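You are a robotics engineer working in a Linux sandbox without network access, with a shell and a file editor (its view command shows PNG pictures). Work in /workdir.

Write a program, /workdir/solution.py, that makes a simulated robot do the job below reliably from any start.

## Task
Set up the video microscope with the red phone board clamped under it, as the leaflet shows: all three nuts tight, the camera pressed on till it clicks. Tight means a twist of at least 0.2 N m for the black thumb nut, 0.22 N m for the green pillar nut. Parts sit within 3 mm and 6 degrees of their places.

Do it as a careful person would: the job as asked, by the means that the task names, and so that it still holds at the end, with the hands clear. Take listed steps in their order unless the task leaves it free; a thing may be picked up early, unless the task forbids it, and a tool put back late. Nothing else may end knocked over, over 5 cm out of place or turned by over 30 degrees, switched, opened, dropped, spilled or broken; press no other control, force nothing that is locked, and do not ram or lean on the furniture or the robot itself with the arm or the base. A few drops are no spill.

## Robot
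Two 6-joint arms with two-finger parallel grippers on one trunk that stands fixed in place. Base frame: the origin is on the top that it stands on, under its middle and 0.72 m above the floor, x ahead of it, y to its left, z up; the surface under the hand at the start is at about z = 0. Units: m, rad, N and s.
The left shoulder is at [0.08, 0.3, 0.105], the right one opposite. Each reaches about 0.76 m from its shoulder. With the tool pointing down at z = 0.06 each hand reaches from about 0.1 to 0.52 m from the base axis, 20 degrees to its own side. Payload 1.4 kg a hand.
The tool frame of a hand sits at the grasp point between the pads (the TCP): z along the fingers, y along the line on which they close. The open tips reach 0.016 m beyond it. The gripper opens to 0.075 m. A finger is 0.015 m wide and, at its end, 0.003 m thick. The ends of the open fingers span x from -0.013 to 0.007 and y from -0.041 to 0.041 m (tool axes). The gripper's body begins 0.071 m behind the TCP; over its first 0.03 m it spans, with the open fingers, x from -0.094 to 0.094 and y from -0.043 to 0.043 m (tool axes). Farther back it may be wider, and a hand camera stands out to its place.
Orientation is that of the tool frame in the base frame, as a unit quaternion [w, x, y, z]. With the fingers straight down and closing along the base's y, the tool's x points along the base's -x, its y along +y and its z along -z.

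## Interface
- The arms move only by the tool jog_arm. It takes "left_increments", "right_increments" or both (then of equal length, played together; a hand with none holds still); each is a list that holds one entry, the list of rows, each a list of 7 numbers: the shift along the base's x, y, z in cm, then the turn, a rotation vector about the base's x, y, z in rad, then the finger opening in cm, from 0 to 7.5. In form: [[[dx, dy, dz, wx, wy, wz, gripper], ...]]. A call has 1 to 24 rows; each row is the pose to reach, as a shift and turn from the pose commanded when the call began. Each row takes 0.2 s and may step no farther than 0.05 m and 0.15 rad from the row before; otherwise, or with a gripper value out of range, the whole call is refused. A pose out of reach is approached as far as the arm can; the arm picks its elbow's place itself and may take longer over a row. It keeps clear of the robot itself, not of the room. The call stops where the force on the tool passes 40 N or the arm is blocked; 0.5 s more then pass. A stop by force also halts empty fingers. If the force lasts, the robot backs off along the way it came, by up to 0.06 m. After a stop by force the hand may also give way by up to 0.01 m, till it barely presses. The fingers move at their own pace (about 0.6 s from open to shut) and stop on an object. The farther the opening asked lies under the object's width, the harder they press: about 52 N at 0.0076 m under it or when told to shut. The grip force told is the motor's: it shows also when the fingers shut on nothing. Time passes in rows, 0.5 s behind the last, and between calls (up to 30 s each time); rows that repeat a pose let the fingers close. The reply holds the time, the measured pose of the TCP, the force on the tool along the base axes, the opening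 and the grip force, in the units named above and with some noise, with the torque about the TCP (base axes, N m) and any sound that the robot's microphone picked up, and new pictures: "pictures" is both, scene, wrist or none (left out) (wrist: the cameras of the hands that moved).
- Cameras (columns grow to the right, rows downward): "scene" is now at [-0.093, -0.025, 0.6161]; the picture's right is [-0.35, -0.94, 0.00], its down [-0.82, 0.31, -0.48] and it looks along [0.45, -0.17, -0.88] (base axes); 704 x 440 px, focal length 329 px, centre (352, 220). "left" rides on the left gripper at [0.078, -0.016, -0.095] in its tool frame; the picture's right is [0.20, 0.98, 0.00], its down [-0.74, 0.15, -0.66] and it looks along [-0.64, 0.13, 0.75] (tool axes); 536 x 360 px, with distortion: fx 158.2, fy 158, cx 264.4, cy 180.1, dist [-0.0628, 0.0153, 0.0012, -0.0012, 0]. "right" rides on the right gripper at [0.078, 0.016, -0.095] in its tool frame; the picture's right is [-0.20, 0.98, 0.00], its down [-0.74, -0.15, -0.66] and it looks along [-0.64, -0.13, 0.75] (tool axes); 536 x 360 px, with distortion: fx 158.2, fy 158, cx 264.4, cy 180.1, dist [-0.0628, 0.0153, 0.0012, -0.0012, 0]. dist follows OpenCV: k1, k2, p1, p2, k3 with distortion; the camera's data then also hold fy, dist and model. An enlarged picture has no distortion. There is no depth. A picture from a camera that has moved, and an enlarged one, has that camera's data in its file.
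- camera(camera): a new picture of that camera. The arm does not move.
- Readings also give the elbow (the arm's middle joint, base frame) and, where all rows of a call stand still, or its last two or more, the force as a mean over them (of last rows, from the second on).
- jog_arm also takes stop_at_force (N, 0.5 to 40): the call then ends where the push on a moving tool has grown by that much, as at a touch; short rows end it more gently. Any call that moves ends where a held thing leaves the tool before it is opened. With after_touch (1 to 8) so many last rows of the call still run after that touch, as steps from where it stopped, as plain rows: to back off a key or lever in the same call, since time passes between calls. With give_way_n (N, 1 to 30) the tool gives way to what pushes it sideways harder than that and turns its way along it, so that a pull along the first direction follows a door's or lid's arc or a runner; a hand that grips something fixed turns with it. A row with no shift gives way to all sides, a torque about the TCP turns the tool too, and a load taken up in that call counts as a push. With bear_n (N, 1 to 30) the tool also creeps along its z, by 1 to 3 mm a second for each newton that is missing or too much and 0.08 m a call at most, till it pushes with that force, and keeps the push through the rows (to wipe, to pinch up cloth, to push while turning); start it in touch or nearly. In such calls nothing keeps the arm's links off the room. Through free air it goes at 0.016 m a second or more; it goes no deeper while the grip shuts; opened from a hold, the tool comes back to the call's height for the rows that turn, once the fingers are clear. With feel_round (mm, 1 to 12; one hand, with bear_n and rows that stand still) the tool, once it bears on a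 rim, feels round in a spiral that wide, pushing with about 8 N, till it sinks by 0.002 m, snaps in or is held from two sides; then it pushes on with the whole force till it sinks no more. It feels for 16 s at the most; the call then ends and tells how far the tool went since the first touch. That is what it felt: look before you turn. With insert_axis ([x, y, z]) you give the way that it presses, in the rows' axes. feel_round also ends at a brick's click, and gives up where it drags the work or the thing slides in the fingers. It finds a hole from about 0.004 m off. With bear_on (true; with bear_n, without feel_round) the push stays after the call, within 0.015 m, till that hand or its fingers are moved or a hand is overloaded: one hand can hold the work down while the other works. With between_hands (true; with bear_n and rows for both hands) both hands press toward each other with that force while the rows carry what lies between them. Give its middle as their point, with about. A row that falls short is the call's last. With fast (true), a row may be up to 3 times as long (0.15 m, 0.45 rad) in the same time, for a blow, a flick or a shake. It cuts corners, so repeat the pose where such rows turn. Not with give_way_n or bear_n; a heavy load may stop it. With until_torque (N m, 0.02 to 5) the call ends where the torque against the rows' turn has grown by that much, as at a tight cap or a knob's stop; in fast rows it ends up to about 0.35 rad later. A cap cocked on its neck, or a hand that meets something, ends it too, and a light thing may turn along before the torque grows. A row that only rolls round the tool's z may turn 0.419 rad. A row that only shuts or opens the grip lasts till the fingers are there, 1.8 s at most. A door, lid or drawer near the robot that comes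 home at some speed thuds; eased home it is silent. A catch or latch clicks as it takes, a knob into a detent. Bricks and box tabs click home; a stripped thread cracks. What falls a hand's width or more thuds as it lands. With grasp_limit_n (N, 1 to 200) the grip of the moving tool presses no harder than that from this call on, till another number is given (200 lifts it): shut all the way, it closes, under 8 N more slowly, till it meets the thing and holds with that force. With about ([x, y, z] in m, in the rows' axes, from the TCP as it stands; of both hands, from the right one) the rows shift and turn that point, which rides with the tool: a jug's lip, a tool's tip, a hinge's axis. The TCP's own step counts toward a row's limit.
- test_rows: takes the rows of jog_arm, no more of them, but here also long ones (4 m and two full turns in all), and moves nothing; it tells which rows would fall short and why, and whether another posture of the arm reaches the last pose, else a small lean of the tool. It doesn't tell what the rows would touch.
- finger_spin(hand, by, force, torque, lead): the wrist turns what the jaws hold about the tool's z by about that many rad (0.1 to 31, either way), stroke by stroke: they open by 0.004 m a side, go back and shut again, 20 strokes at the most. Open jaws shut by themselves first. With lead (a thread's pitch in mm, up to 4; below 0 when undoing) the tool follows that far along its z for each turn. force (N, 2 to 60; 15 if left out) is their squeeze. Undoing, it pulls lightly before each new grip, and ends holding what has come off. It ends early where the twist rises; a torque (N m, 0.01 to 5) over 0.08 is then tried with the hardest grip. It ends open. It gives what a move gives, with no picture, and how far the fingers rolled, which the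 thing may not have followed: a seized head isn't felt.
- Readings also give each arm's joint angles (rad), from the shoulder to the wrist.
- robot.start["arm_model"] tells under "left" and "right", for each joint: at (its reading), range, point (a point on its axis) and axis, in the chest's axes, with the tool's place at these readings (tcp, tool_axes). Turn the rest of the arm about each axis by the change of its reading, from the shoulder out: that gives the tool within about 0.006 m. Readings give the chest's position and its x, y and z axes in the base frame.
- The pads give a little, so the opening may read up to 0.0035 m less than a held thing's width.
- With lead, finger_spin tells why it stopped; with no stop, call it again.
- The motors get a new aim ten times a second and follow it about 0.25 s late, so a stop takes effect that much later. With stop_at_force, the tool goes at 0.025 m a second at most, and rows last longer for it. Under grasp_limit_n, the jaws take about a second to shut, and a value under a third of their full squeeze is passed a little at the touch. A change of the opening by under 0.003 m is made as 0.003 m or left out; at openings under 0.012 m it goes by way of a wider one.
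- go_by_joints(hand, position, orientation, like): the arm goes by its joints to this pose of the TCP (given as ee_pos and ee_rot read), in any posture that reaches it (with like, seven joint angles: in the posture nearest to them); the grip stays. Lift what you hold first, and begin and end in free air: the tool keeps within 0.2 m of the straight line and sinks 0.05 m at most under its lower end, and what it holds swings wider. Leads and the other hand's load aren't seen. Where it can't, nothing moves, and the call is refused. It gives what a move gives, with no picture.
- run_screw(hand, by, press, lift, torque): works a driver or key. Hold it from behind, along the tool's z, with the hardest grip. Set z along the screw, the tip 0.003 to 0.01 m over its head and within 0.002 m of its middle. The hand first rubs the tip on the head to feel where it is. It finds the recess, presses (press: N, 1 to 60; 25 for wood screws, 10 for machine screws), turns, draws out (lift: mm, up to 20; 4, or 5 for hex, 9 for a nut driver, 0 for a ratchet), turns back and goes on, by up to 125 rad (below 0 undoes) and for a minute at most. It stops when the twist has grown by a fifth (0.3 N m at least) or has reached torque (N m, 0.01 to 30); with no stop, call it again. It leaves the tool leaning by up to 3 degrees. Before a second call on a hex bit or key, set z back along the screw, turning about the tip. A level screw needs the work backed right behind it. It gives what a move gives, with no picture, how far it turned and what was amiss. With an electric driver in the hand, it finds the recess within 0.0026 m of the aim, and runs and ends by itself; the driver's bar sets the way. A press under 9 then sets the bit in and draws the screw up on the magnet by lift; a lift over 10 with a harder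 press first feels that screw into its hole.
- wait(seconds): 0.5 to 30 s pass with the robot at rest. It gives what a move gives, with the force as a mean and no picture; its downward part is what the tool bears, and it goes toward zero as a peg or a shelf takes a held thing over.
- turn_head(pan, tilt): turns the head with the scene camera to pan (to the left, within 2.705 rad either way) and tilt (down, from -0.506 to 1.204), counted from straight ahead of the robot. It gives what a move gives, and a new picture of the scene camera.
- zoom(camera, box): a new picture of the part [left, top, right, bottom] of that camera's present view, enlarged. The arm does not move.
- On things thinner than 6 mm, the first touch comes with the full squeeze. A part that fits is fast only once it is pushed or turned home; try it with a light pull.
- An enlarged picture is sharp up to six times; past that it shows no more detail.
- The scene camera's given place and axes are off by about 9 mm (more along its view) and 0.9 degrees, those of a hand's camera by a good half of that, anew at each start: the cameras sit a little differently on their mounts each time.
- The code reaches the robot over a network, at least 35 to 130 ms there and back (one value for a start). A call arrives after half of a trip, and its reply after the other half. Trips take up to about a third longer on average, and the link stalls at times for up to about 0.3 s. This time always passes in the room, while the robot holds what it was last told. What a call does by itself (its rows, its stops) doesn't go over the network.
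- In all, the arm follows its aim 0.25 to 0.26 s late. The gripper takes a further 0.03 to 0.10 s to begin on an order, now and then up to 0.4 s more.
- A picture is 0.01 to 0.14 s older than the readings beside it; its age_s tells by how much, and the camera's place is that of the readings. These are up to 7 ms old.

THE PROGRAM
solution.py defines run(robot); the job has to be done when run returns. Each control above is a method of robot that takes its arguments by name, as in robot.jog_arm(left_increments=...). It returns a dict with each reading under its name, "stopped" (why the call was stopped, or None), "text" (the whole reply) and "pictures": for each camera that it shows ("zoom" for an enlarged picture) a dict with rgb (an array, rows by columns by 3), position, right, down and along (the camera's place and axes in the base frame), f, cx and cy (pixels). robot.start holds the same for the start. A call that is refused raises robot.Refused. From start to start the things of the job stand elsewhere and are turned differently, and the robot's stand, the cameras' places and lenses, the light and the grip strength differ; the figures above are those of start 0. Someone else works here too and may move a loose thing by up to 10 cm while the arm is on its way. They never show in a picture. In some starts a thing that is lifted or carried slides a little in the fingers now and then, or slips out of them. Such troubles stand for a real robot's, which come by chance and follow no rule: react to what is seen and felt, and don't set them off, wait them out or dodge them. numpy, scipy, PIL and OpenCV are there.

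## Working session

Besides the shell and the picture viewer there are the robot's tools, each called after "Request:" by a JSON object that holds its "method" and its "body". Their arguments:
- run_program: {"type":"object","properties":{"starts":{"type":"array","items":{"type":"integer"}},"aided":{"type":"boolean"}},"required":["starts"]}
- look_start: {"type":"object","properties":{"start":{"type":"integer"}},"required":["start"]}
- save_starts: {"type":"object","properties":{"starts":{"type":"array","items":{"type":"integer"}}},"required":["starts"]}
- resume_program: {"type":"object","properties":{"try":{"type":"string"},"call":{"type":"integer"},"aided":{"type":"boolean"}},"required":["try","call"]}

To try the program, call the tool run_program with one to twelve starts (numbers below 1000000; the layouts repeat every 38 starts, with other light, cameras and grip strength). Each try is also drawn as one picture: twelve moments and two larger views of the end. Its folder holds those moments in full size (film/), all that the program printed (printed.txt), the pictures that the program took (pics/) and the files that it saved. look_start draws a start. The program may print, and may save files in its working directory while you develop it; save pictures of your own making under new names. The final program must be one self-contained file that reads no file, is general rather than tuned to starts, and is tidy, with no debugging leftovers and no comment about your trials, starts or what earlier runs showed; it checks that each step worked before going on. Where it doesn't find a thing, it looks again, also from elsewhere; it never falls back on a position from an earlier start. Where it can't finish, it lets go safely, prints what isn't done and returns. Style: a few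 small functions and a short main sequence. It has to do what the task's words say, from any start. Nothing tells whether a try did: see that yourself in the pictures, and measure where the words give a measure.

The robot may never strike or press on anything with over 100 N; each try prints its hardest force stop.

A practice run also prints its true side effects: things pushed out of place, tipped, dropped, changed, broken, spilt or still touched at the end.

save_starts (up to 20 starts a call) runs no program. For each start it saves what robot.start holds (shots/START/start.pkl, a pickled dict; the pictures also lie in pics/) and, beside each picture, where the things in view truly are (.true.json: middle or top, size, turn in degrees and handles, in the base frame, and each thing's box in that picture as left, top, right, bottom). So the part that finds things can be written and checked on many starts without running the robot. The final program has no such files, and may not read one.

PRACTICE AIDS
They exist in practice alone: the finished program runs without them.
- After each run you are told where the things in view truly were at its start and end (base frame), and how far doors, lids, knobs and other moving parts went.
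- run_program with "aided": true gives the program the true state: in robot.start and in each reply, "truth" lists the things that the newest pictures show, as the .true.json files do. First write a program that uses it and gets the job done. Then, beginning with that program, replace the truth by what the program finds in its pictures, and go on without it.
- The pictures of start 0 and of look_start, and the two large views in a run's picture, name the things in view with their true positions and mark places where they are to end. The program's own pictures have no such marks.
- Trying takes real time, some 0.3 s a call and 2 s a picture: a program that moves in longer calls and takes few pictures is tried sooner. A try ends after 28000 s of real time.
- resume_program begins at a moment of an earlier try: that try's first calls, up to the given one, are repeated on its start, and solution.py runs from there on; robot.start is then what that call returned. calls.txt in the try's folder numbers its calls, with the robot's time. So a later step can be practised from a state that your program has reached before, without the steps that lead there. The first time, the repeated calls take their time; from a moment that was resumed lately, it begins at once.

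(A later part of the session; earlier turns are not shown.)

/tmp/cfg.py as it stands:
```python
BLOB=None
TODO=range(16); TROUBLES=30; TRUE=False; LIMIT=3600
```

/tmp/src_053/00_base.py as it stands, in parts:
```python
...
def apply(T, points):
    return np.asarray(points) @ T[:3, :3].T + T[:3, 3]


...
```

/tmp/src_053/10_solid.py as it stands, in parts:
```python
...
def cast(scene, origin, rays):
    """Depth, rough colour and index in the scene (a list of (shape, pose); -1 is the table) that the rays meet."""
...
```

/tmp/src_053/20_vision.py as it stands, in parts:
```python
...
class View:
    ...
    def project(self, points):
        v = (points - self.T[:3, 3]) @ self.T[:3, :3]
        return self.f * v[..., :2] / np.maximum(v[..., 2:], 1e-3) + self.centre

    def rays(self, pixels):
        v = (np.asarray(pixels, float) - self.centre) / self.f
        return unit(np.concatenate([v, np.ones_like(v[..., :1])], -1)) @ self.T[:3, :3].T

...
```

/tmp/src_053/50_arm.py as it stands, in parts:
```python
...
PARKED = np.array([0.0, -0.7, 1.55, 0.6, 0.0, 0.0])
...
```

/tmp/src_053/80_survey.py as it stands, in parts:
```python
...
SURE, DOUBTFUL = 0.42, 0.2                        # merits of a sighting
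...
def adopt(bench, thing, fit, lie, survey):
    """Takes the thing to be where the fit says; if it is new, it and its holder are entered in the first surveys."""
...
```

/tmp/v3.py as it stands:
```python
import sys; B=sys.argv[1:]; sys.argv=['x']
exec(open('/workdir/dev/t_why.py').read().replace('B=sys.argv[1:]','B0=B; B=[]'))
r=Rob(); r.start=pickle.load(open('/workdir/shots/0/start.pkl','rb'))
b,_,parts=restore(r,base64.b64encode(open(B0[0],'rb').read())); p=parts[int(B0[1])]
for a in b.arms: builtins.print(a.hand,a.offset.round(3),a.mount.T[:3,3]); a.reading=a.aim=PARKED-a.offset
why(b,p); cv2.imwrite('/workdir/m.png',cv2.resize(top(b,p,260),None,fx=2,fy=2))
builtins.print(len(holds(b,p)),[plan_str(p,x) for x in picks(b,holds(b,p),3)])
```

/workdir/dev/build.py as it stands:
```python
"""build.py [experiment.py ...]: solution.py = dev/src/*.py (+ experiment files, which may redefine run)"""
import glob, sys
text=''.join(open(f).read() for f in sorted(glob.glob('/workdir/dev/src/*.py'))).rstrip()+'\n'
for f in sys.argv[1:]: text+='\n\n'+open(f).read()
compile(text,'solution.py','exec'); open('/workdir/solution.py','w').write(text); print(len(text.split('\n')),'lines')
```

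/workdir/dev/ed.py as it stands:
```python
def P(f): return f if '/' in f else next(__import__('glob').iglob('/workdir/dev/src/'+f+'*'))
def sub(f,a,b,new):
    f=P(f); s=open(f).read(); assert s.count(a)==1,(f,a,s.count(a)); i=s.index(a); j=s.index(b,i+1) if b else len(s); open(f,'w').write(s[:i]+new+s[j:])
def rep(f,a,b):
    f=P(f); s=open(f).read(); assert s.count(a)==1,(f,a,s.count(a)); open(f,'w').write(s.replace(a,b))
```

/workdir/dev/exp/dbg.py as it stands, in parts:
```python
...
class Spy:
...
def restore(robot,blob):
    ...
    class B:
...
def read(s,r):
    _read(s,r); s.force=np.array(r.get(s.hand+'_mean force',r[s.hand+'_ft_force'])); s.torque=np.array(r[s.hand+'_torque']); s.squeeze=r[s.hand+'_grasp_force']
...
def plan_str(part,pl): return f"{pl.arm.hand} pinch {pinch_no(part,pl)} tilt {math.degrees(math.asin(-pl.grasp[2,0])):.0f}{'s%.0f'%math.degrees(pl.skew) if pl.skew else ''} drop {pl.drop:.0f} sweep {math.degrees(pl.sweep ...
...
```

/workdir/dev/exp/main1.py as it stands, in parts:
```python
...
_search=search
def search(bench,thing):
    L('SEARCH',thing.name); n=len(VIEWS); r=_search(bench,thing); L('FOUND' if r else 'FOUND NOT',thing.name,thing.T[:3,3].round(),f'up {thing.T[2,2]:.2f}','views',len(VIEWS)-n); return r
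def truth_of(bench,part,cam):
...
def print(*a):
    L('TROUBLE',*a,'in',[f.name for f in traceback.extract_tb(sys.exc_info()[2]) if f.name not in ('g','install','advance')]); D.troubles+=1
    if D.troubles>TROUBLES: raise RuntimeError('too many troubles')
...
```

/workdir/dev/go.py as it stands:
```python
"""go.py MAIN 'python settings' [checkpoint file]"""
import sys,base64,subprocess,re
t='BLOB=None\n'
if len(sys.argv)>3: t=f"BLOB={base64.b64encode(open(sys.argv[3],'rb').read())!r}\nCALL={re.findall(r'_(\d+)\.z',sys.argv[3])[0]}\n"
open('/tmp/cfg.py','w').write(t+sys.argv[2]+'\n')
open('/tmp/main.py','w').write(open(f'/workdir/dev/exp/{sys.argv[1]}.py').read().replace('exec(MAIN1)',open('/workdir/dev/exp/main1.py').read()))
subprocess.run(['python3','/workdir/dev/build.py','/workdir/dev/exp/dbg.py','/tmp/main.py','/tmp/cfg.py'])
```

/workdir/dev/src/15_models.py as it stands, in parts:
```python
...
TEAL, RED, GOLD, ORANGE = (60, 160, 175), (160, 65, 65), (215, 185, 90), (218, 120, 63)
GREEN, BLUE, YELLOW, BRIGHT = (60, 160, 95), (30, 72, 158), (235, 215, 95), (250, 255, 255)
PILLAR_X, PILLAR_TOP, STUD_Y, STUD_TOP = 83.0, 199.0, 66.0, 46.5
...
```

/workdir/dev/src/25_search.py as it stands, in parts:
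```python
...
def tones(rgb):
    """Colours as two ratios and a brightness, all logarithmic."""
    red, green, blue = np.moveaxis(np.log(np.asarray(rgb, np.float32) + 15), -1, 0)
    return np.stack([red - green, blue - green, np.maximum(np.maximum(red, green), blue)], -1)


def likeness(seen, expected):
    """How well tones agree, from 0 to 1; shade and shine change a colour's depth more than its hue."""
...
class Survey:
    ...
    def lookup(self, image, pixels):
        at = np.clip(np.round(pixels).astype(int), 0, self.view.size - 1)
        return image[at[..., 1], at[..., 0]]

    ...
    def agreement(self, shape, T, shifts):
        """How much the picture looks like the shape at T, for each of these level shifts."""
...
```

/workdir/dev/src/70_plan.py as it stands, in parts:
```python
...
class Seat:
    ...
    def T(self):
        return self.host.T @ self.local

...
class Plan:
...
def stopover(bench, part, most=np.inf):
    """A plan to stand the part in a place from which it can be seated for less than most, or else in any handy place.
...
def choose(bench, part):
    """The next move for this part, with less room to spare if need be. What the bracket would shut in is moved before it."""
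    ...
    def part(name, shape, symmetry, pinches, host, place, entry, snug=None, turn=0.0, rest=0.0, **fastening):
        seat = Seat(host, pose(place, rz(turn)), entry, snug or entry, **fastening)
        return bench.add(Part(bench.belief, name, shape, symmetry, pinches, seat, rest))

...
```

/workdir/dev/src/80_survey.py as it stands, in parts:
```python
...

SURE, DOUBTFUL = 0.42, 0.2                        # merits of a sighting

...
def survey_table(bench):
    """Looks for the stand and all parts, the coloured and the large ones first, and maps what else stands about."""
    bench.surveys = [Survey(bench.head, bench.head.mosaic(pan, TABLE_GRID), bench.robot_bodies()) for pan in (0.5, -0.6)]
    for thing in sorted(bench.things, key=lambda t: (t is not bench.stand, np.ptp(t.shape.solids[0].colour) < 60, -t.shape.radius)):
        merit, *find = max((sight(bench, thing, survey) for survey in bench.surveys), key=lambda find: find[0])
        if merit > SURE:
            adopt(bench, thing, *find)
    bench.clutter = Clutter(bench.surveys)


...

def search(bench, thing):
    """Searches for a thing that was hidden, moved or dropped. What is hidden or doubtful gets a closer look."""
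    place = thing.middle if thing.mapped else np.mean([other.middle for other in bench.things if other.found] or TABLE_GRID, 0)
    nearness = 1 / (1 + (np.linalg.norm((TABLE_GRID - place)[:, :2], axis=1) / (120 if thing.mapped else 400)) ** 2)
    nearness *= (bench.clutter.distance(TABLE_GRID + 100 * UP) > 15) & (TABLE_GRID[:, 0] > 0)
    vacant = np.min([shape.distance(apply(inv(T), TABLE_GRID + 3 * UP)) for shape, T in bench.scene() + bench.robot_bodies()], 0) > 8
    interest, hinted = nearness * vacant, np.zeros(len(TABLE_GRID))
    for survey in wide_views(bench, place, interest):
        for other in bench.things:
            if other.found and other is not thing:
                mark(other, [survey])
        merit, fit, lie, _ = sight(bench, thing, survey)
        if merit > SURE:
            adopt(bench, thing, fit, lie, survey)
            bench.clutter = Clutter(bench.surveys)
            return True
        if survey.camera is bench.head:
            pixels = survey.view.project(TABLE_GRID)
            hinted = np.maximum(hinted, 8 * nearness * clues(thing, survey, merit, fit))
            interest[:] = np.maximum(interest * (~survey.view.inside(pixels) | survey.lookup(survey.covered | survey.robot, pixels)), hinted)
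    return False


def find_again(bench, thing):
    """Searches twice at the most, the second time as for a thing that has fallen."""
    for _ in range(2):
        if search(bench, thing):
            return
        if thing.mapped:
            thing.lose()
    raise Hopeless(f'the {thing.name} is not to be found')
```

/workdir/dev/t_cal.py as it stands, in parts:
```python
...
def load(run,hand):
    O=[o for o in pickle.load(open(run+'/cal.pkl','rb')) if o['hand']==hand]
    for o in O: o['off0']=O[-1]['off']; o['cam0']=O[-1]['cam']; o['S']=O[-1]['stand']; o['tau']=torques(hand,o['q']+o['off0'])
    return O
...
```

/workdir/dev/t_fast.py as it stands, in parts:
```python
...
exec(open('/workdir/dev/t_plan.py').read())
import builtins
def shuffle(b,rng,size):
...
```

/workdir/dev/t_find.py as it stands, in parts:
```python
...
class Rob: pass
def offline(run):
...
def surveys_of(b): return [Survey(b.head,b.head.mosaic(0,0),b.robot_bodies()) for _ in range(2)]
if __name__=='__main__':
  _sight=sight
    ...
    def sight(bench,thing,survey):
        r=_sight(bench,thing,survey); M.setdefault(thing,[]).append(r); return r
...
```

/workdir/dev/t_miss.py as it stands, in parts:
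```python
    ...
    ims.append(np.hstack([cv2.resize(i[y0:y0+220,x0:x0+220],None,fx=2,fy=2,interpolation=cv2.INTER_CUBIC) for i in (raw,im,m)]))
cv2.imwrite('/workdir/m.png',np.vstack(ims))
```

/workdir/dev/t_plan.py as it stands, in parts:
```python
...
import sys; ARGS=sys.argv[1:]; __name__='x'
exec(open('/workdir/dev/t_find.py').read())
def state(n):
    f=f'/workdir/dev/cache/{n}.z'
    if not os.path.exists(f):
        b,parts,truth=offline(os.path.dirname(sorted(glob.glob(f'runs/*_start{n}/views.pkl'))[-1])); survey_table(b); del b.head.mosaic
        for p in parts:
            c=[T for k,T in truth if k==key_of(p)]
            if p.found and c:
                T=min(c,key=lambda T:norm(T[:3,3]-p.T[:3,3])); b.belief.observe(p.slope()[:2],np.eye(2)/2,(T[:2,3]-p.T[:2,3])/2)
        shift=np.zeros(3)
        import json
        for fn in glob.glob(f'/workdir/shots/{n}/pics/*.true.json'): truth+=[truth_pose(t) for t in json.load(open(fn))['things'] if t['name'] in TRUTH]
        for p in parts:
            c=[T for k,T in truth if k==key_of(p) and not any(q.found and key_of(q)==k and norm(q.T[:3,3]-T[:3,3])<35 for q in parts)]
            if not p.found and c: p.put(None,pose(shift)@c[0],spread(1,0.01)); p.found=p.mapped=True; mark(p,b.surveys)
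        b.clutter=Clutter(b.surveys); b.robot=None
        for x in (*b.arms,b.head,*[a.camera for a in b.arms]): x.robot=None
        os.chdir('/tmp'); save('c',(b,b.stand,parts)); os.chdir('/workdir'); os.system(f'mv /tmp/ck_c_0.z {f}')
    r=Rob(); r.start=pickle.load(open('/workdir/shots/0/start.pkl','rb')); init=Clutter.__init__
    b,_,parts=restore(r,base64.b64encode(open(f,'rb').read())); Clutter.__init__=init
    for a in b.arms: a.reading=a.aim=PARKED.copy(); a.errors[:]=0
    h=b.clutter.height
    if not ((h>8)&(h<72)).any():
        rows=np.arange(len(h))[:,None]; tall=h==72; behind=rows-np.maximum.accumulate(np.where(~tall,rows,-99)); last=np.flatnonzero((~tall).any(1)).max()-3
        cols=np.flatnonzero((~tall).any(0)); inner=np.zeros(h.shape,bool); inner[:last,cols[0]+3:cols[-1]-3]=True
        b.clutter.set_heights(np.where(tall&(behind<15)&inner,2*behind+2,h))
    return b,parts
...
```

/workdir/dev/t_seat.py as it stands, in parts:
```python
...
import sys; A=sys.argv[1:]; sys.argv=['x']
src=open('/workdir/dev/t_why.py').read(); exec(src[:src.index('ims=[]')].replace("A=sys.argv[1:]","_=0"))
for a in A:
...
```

```bash
J=/tmp/bash_jobs.1000/43c9c95810f9; for i in $(seq 1 55); do [ -f $J/rc ] && break; sleep 10; done; cat $J/rc; cat /tmp/f1.txt /tmp/f2.txt
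```

```text
0
053_start74 89s crad 90?, boar 63?, clam 73?, clam 72?, thum 78?, thum 14!MISSED, long 69?, lamp 80?, oran 64?, focu 56?, brac 73?, wash 66?, gree 69?, lens 66?, came 55?, moni 64?
053_start112 79s crad 88?, boar 65?, clam 76?, clam 72?, thum 77?, thum 12!MISSED, long 64?, lamp 71?, oran 69?, focu 58?, brac 75?, wash 69?, gree 69?, lens 67?, came 53?, moni 61?
053_start106 84s crad 82?, boar 58?, clam 79?, clam 67?, thum 75?, thum 65?, long 71?, lamp 76?, oran 64?, focu 58?, brac 66?, wash 64?, gree 70?, lens 67?, came 46?, moni 73?
053_start58 86s crad 86?, boar 60?, clam 59?, clam 45?, thum 69?, thum 66?, long 50?, lamp 77?, oran 66?, focu 52?, brac 72?, wash 76?, gree 69?, lens 56?, came 57?, moni 67?
053_start59 85s crad 65?, boar 70?, clam 78?, clam 78?, thum 77?, thum 75?, long 69?, lamp 75?, oran 60?, focu 54?, brac 69?, wash 47?, gree 65?, lens 72?, came 51?, moni 66?
053_start60 94s crad 87?, boar 63?, clam 75?, clam 74?, thum 75?, thum 72?, long 66?, lamp 70?, oran 64?, focu 57?, brac 57?, wash 71?, gree 67?, lens 63?, came 32!MISSED, moni 72?
053_start62 79s crad 88?, boar 61?, clam 76?, clam 75?, thum 73?, thum 73?, long 68?, lamp 68?, oran 68?, focu 57?, brac 72?, wash 75?, gree 76?, lens 70?, came 55?, moni 74?
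053_start66 84s crad 88?, boar 67?, clam 64?, clam 27!MISSED, thum 78?, thum 74?, long 63?, lamp 77?, oran 66?, focu 62?, brac 77?, wash 74?, gree 32!MISSED, lens 64?, came 48?, moni 71?
053_start67 94s crad 90?, boar 69?, clam 73?, clam 29!MISSED, thum 73?, thum 70?, long 56?, lamp 73?, oran 57?, focu 57?, brac 79?, wash 76?, gree 71?, lens 66?, came 46?, moni 73?
053_start68 95s crad 85?, boar 59?, clam 72?, clam 65?, thum 73?, thum 60?, long 66?, lamp 68?, oran 65?, focu 58?, brac 67?, wash 71?, gree 68?, lens 68?, came 45?, moni 65?
052_start29 88s crad 92?, boar 70?, clam 73?, clam 35!MISSED, thum 74?, thum 72?, long 60?, lamp 74?, oran 58?, focu 56?, brac 79?, wash 75?, gree 72?, lens 67?, came 45?, moni 73?
052_start30 83s crad 79?, boar 62?, clam 81?, clam 70?, thum 78?, thum 61?, long 70?, lamp 73?, oran 68?, focu 60?, brac 69?, wash 65?, gree 69?, lens 68?, came 47?, moni 71?
052_start31 83s crad 85?, boar 63?, clam 64?, clam 49?, thum 73?, thum 66?, long 64?, lamp 62?, oran 57?, focu 50?, brac 71?, wash 73?, gree 33!MISSED, lens 62?, came 55?, moni 75?
052_start32 91s crad 87?, boar 71?, clam 76?, clam 61?, thum 70?, thum 70?, long 68?, lamp 9!MISSED, oran 62?, focu 57?, brac 57?, wash 55?, gree 72?, lens 71?, came 59?, moni 70?
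052_start33 89s crad 85?, boar 64?, clam 78?, clam 76?, thum 77?, thum 71?, long 71?, lamp 76?, oran 59?, focu 61?, brac 76?, wash 72?, gree 75?, lens 72?, came 56?, moni 72?
052_start34 89s crad 85?, boar 55?, clam 54?, clam 29!MISSED, thum 75?, thum 73?, long 63?, lamp 69?, oran 35!MISSED, focu 49?, brac 79?, wash 78?, gree 75?, lens 60?, came 56?, moni 73?
052_start35 82s crad 83?, boar 60?, clam 81?, clam 68?, thum 75?, thum 75?, long 70?, lamp 72?, oran 61?, focu 54?, brac 45?, wash 65?, gree 65?, lens 63?, came 46?, moni 73?
052_start36 76s crad 90?, boar 68?, clam 73?, clam 72?, thum 77?, thum 14!MISSED, long 66?, lamp 78?, oran 64?, focu 56?, brac 76?, wash 67?, gree 71?, lens 69?, came 53?, moni 65?
052_start37 96s crad 74?, boar 61?, clam 74?, clam 69?, thum 75?, thum 72?, long 70?, lamp 68?, oran 57?, focu 52?, brac 69?, wash 77?, gree 69?, lens 63?, came 44?, moni 72?
049_start23 92s crad 87?, boar 61?, clam 72?, clam 28!MISSED, thum 63?, thum 62?, long 55?, lamp 69?, oran 45?, focu 48?, brac 74?, wash 82?, gree 66?, lens 63?, came 55?, moni 70?
```

```bash
cd /workdir; export OMP_NUM_THREADS=1; cat > /tmp/v8.py <<'EOF'
import sys; B=sys.argv[1:]; sys.argv=['x']
exec(open('/workdir/dev/t_find.py').read().replace("if __name__=='__main__':","if 0:"))
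ims=[]
for run in B[1:]:
    b,parts,truth=offline(run); S=surveys_of(b); p=parts[int(B[0])]
    r=max((sight(b,p,s) for s in S),key=lambda f:f[0]); m,fit,lie,s=r; v=s.view
    px=v.project(apply(fit.T,p.shape.corners)); c=px.mean(0); R=int(np.ptp(px,axis=0).max()*0.75)
    g=np.stack(np.meshgrid(np.linspace(c[0]-R,c[0]+R,200),np.linspace(c[1]-R,c[1]+R,200)),-1)
    im=s.lookup(s.rgb,g); _,col,own=cast([(p.shape,fit.T)],v.T[:3,3],v.rays(g.reshape(-1,2))); col=col.reshape(200,200,3)
    lk=likeness(tones(im),tones(col))*~s.lookup(s.mat,g)*(own.reshape(200,200)==0)
    ims.append(np.vstack([im,col.astype('u1'),np.dstack([np.uint8(255*lk)]*3)])[:,:,::-1])
    builtins.print(run,round(m,2),round(fit.score,2)) if 'builtins' in globals() else sys.stdout.write(f'{run} {m:.2f} {fit.score:.2f}\n')
cv2.imwrite('/workdir/m.png',np.hstack(ims))
EOF
python3 /tmp/v8.py 14 runs/053_start106 runs/053_start67 runs/053_start68 runs/052_start37 runs/053_start60 runs/052_start32
```

```text
runs/053_start106 0.45 0.78
runs/053_start67 0.45 0.78
runs/053_start68 0.44 0.73
runs/052_start37 0.36 0.61
runs/053_start60 0.19 0.43
runs/052_start32 0.58 0.81
```

View /workdir/m.png

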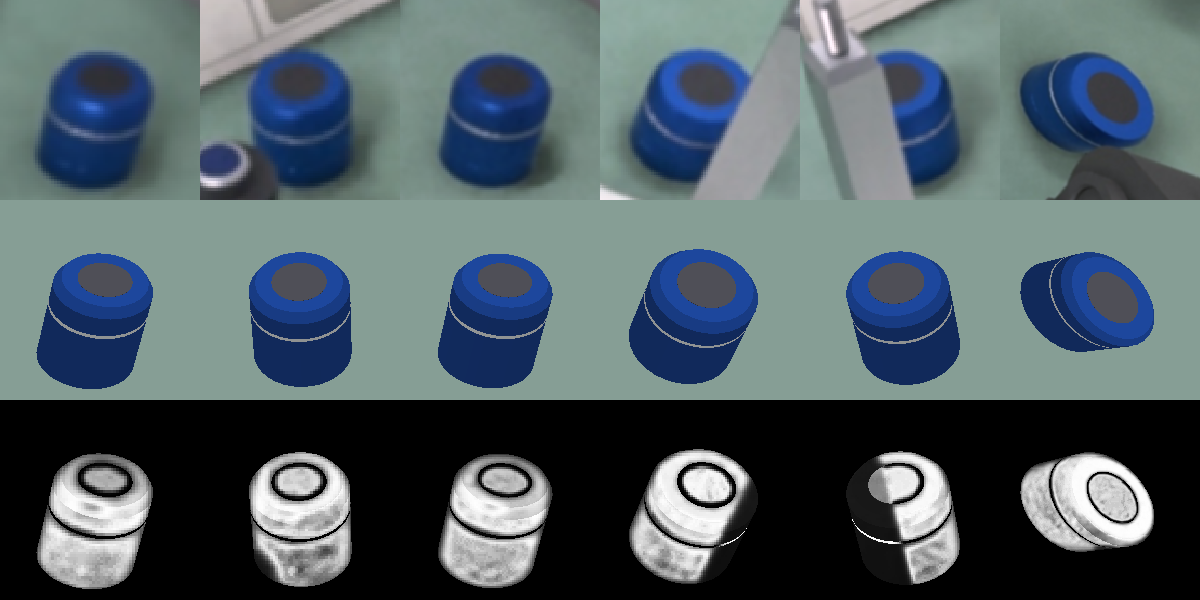

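```bash
cd /workdir; export OMP_NUM_THREADS=1; cat > /tmp/v9.py <<'EOF'
import sys; B=sys.argv[1:]; sys.argv=['x']
exec(open('/workdir/dev/t_find.py').read().replace("if __name__=='__main__':","if 0:"))
for run in B[1:]:
    b,parts,truth=offline(run); S=surveys_of(b); p=parts[int(B[0])]
    r=max((sight(b,p,s) for s in S),key=lambda f:f[0]); m,fit,lie,s=r; out=[]
    solids=[x for x in p.shape.solids if tuple(x.colour)==BLUE]
    for c in ((30,72,158),(24,72,158),(20,72,158),(20,76,165),(16,72,158),(22,78,158)):
        for x in solids: x.colour=np.array(c,float)
        out.append(f'{s.agreement(p.shape,fit.T,np.zeros((1,3)))[0]:.2f}')
    for x in solids: x.colour=np.array(BLUE,float)
    sys.stdout.write(f'{run} {m:.2f} {out}\n')
EOF
(python3 /tmp/v9.py 14 runs/053_start106 runs/053_start67 runs/053_start68 runs/052_start37 runs/053_start59 > /tmp/a1 & python3 /tmp/v9.py 14 runs/053_start66 runs/052_start32 runs/052_start35 runs/053_start58 runs/049_start23 > /tmp/a2; wait); cat /tmp/a1 /tmp/a2
```

```text
runs/053_start106 0.45 ['0.57', '0.59', '0.56', '0.53', '0.51', '0.54']
runs/053_start67 0.45 ['0.57', '0.60', '0.58', '0.56', '0.54', '0.57']
runs/053_start68 0.44 ['0.61', '0.63', '0.60', '0.58', '0.56', '0.59']
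runs/052_start37 0.36 ['0.59', '0.57', '0.54', '0.52', '0.49', '0.51']
runs/053_start59 0.52 ['0.65', '0.66', '0.63', '0.61', '0.58', '0.62']
runs/053_start66 0.50 ['0.64', '0.66', '0.64', '0.62', '0.59', '0.62']
runs/052_start32 0.58 ['0.72', '0.71', '0.67', '0.64', '0.61', '0.65']
runs/052_start35 0.44 ['0.61', '0.61', '0.58', '0.56', '0.54', '0.57']
runs/053_start58 0.56 ['0.70', '0.70', '0.66', '0.64', '0.60', '0.65']
runs/049_start23 0.54 ['0.67', '0.66', '0.62', '0.60', '0.56', '0.60']
```

```bash
cd /workdir; export OMP_NUM_THREADS=1; cat > /tmp/e2.py <<'EOF'
exec(open('/workdir/dev/ed.py').read())
rep('15',"(30, 72, 158)","(26, 72, 158)")
rep('80',"SURE, DOUBTFUL = 0.42, 0.2                        # merits of a sighting","SURE, LIKELY, DOUBTFUL = 0.42, 0.33, 0.2          # merits of a sighting")
rep('80',"def search(bench, thing):","def search(bench, thing, least=SURE):")
rep('80',"        if merit > SURE:\n            adopt(bench, thing, fit, lie, survey)","        if merit > least:\n            adopt(bench, thing, fit, lie, survey)")
rep('80','''    """Searches twice at the most, the second time as for a thing that has fallen."""
    for _ in range(2):
        if search(bench, thing):''','''    """Searches again and again: from the second time as for a thing that has fallen, and at last less strictly."""
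    for least in (SURE, SURE, LIKELY):
        if search(bench, thing, least):''')
rep('/workdir/dev/exp/main1.py',"def search(bench,thing):","def search(bench,thing,*a):")
rep('/workdir/dev/exp/main1.py',"r=_search(bench,thing)","r=_search(bench,thing,*a)")
EOF
python3 /tmp/e2.py; grep -n "search" dev/t_plan.py dev/exp/dbg.py dev/mock.py | head; python3 /tmp/v3.py runs/053_start58/ck_14_891.z 14 2>&1 | tail -12; ls dev/cache | tr '\n' ' '
```

```text
dev/t_plan.py:61:        builtins.print(n,b.stand.T[:2,3].round(),f'{math.degrees(yaw_of(b.stand.T)):.0f}deg {time.time()-t0:.0f}s rows {D.rows}:',', '.join(o for o in out if os.environ.get('ALL') or re.search(r'[!+[]|VIA| c|k-?\d|t-[3-9]|t70',o)),flush=True)
left [ 0.01  0.   -0.    0.06 -0.   -0.01] [ 72.44 302.26  -0.53]
right [-0.01  0.01 -0.01  0.06 -0.04 -0.03] [  68.76 -302.18   -3.36]
blue camera [ 146. -276.] 1 reachable 632
    -0.2 right pinch 0 tilt -40s-26 d ('camera', np.float64(5.9), 'ball22', 0)
    -0.9 right pinch 0 tilt -40 drop  ('camera', np.float64(1.8), 'ball29', 0)
    -3.6 right pinch 0 tilt -40s26 dr ('camera', np.float64(6.0), 'ball25', 0)
    -4.1 right pinch 0 tilt -30 drop  ('camera', np.float64(1.6), 'ball29', 0)
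    -4.5 right pinch 0 tilt -30s-26 d ('camera', np.float64(5.9), 'ball22', 0)
36 []
0.z 1.z 10.z 11.z 12.z 13.z 14.z 15.z 16.z 18.z 19.z 2.z 20.z 21.z 22.z 23.z 24.z 25.z 26.z 27.z 28.z 29.z 3.z 30.z 31.z 32.z 33.z 34.z 35.z 36.z 37.z 4.z 5.z 6.z 7.z 8.z 9.z 
```

```bash
cd /workdir; export OMP_NUM_THREADS=1; cat > /tmp/v10.py <<'EOF'
import sys; B=sys.argv[1:]; sys.argv=['x']
exec(open('/workdir/dev/t_why.py').read().replace('B=sys.argv[1:]','B0=B; B=[]'))
r=Rob(); r.start=pickle.load(open('/workdir/shots/0/start.pkl','rb'))
b,_,parts=restore(r,base64.b64encode(open(B0[0],'rb').read())); p=parts[int(B0[1])]
for a in b.arms: a.reading=a.aim=PARKED-a.offset
t=time.time(); x=choose(b,p); builtins.print(plan_str(x.part,x),x.part.name,x.stopover is not None and x.stopover[:3,3],b.least_room,time.time()-t)
EOF
python3 /tmp/v10.py runs/053_start58/ck_14_891.z 14 2>&1 | tail -5
(timeout 540 python3 dev/t_fast.py 0 0 0 1 2 3 4 5 6 7 8 9 10 11 > /tmp/a1 2>&1 & timeout 540 python3 dev/t_fast.py 0 0 20 21 22 23 24 25 26 27 28 29 30 > /tmp/a2 2>&1; wait); cat /tmp/a1 /tmp/a2 | cut -c1-330
```

```text
right pinch 0 tilt -40 drop 0 sweep 0 cost 2.8 blue camera [240.  40.   0.] -1.5 16.06747579574585
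0 0 0 [277. -86.] 34s 17: oran r0t-30, brac r1t-20 c2.2, wash r0t0 VIA
0 0 1 [ 274. -385.] 27s 17: crad r0t20k14 VIA
0 0 2 [ 278. -135.] 52s 18: +moni r0t58 VIA, long l0t0 VIA, brac r0t-20 c2.5
0 0 3 [276. -85.] 49s 19: clam l0t0 VIA, focu r0t0 VIA, +wash r0t-30 VIA, gree r0t30 c2.4
0 0 4 [ 279. -135.] 50s 18: oran r0t58 c2.6, brac r0t0 VIA, moni r3t40 VIA
0 0 5 [ 178. -180.] 27s 19: clam l0t0 VIA, thum r0t40 VIA, oran r0t-20 VIA
0 0 6 [276. -88.] 42s 19: clam l0t53 c2.3 VIA, focu r0t0 VIA, moni r0t50 VIA
0 0 7 [ 278. -183.] 35s 17: brac r0t0 VIA, wash r0t-30, moni l1t70
0 0 8 [276. -85.] 46s 18: clam l0t30 VIA, wash l0t30 c3.3 VIA, gree r0t53 c2.8
0 0 9 [279. -85.] 53s 18: long l0t-10 VIA, oran r0t56k14 c3.2 VIA
0 0 10 [275. -90.] 36s 17: moni r2t56 VIA
0 0 11 [276.  12.] 63s 20: lamp l1t30 VIA, focu r0t0 VIA, brac r0t0 VIA, wash r0t-20 VIA
0 0 20 [ 278. -135.] 53s 19: focu r0t0 VIA, came r0t-40 c2.6 VIA, moni r3t40 VIA
0 0 21 [ 278. -183.] 39s 18: crad r0t0k-14 VIA, lamp r0t0 VIA, brac r0t20 c2.2, moni l1t70
0 0 22 [ 278. -183.] 43s 19: crad l0t45k14 c2.3 VIA, oran l0t58k-14 c3.3 VIA, brac r0t0 VIA, wash r0t-30 c2.4, moni l4t62 c2.3
0 0 23 [ 277. -135.] 40s 17: crad r0t20k-14 VIA
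0 0 24 [ 276. -183.] 42s 20: crad l0t0 VIA, clam l0t0 VIA, brac r0t0 VIA, moni r0t50 VIA, moni l1t70
0 0 25 [277. -85.] 50s 19: clam l0t0 VIA, came r0t0 VIA, moni r0t45 VIA
0 0 26 [279. -86.] 52s 18: lamp r0t10 VIA, brac r0t0 VIA
0 0 27 [ 273. -190.] 35s 16: wash r0t-40 c2.4, moni l1t70
0 0 28 [ 277. -184.] 39s 18: boar r0t45 c2.4, oran r0t45k-14 VIA, moni r2t62 VIA, moni l1t70
0 0 29 [276. -86.] 48s 19: crad l0t0 VIA, focu r0t0 VIA, brac r0t-20 c2.2, gree r0t0 VIA
0 0 30 [ 273. -294.] 21s 16: brac r3t0 c2.6, moni r5t10 c3.0
```

```bash
cd /workdir; python3 dev/go.py main1 "TODO=range(16); TROUBLES=30; TRUE=False; LIMIT=3600"; rm -rf /tmp/src_054; cp -r dev/src /tmp/src_054
```

```text
2826 lines
```

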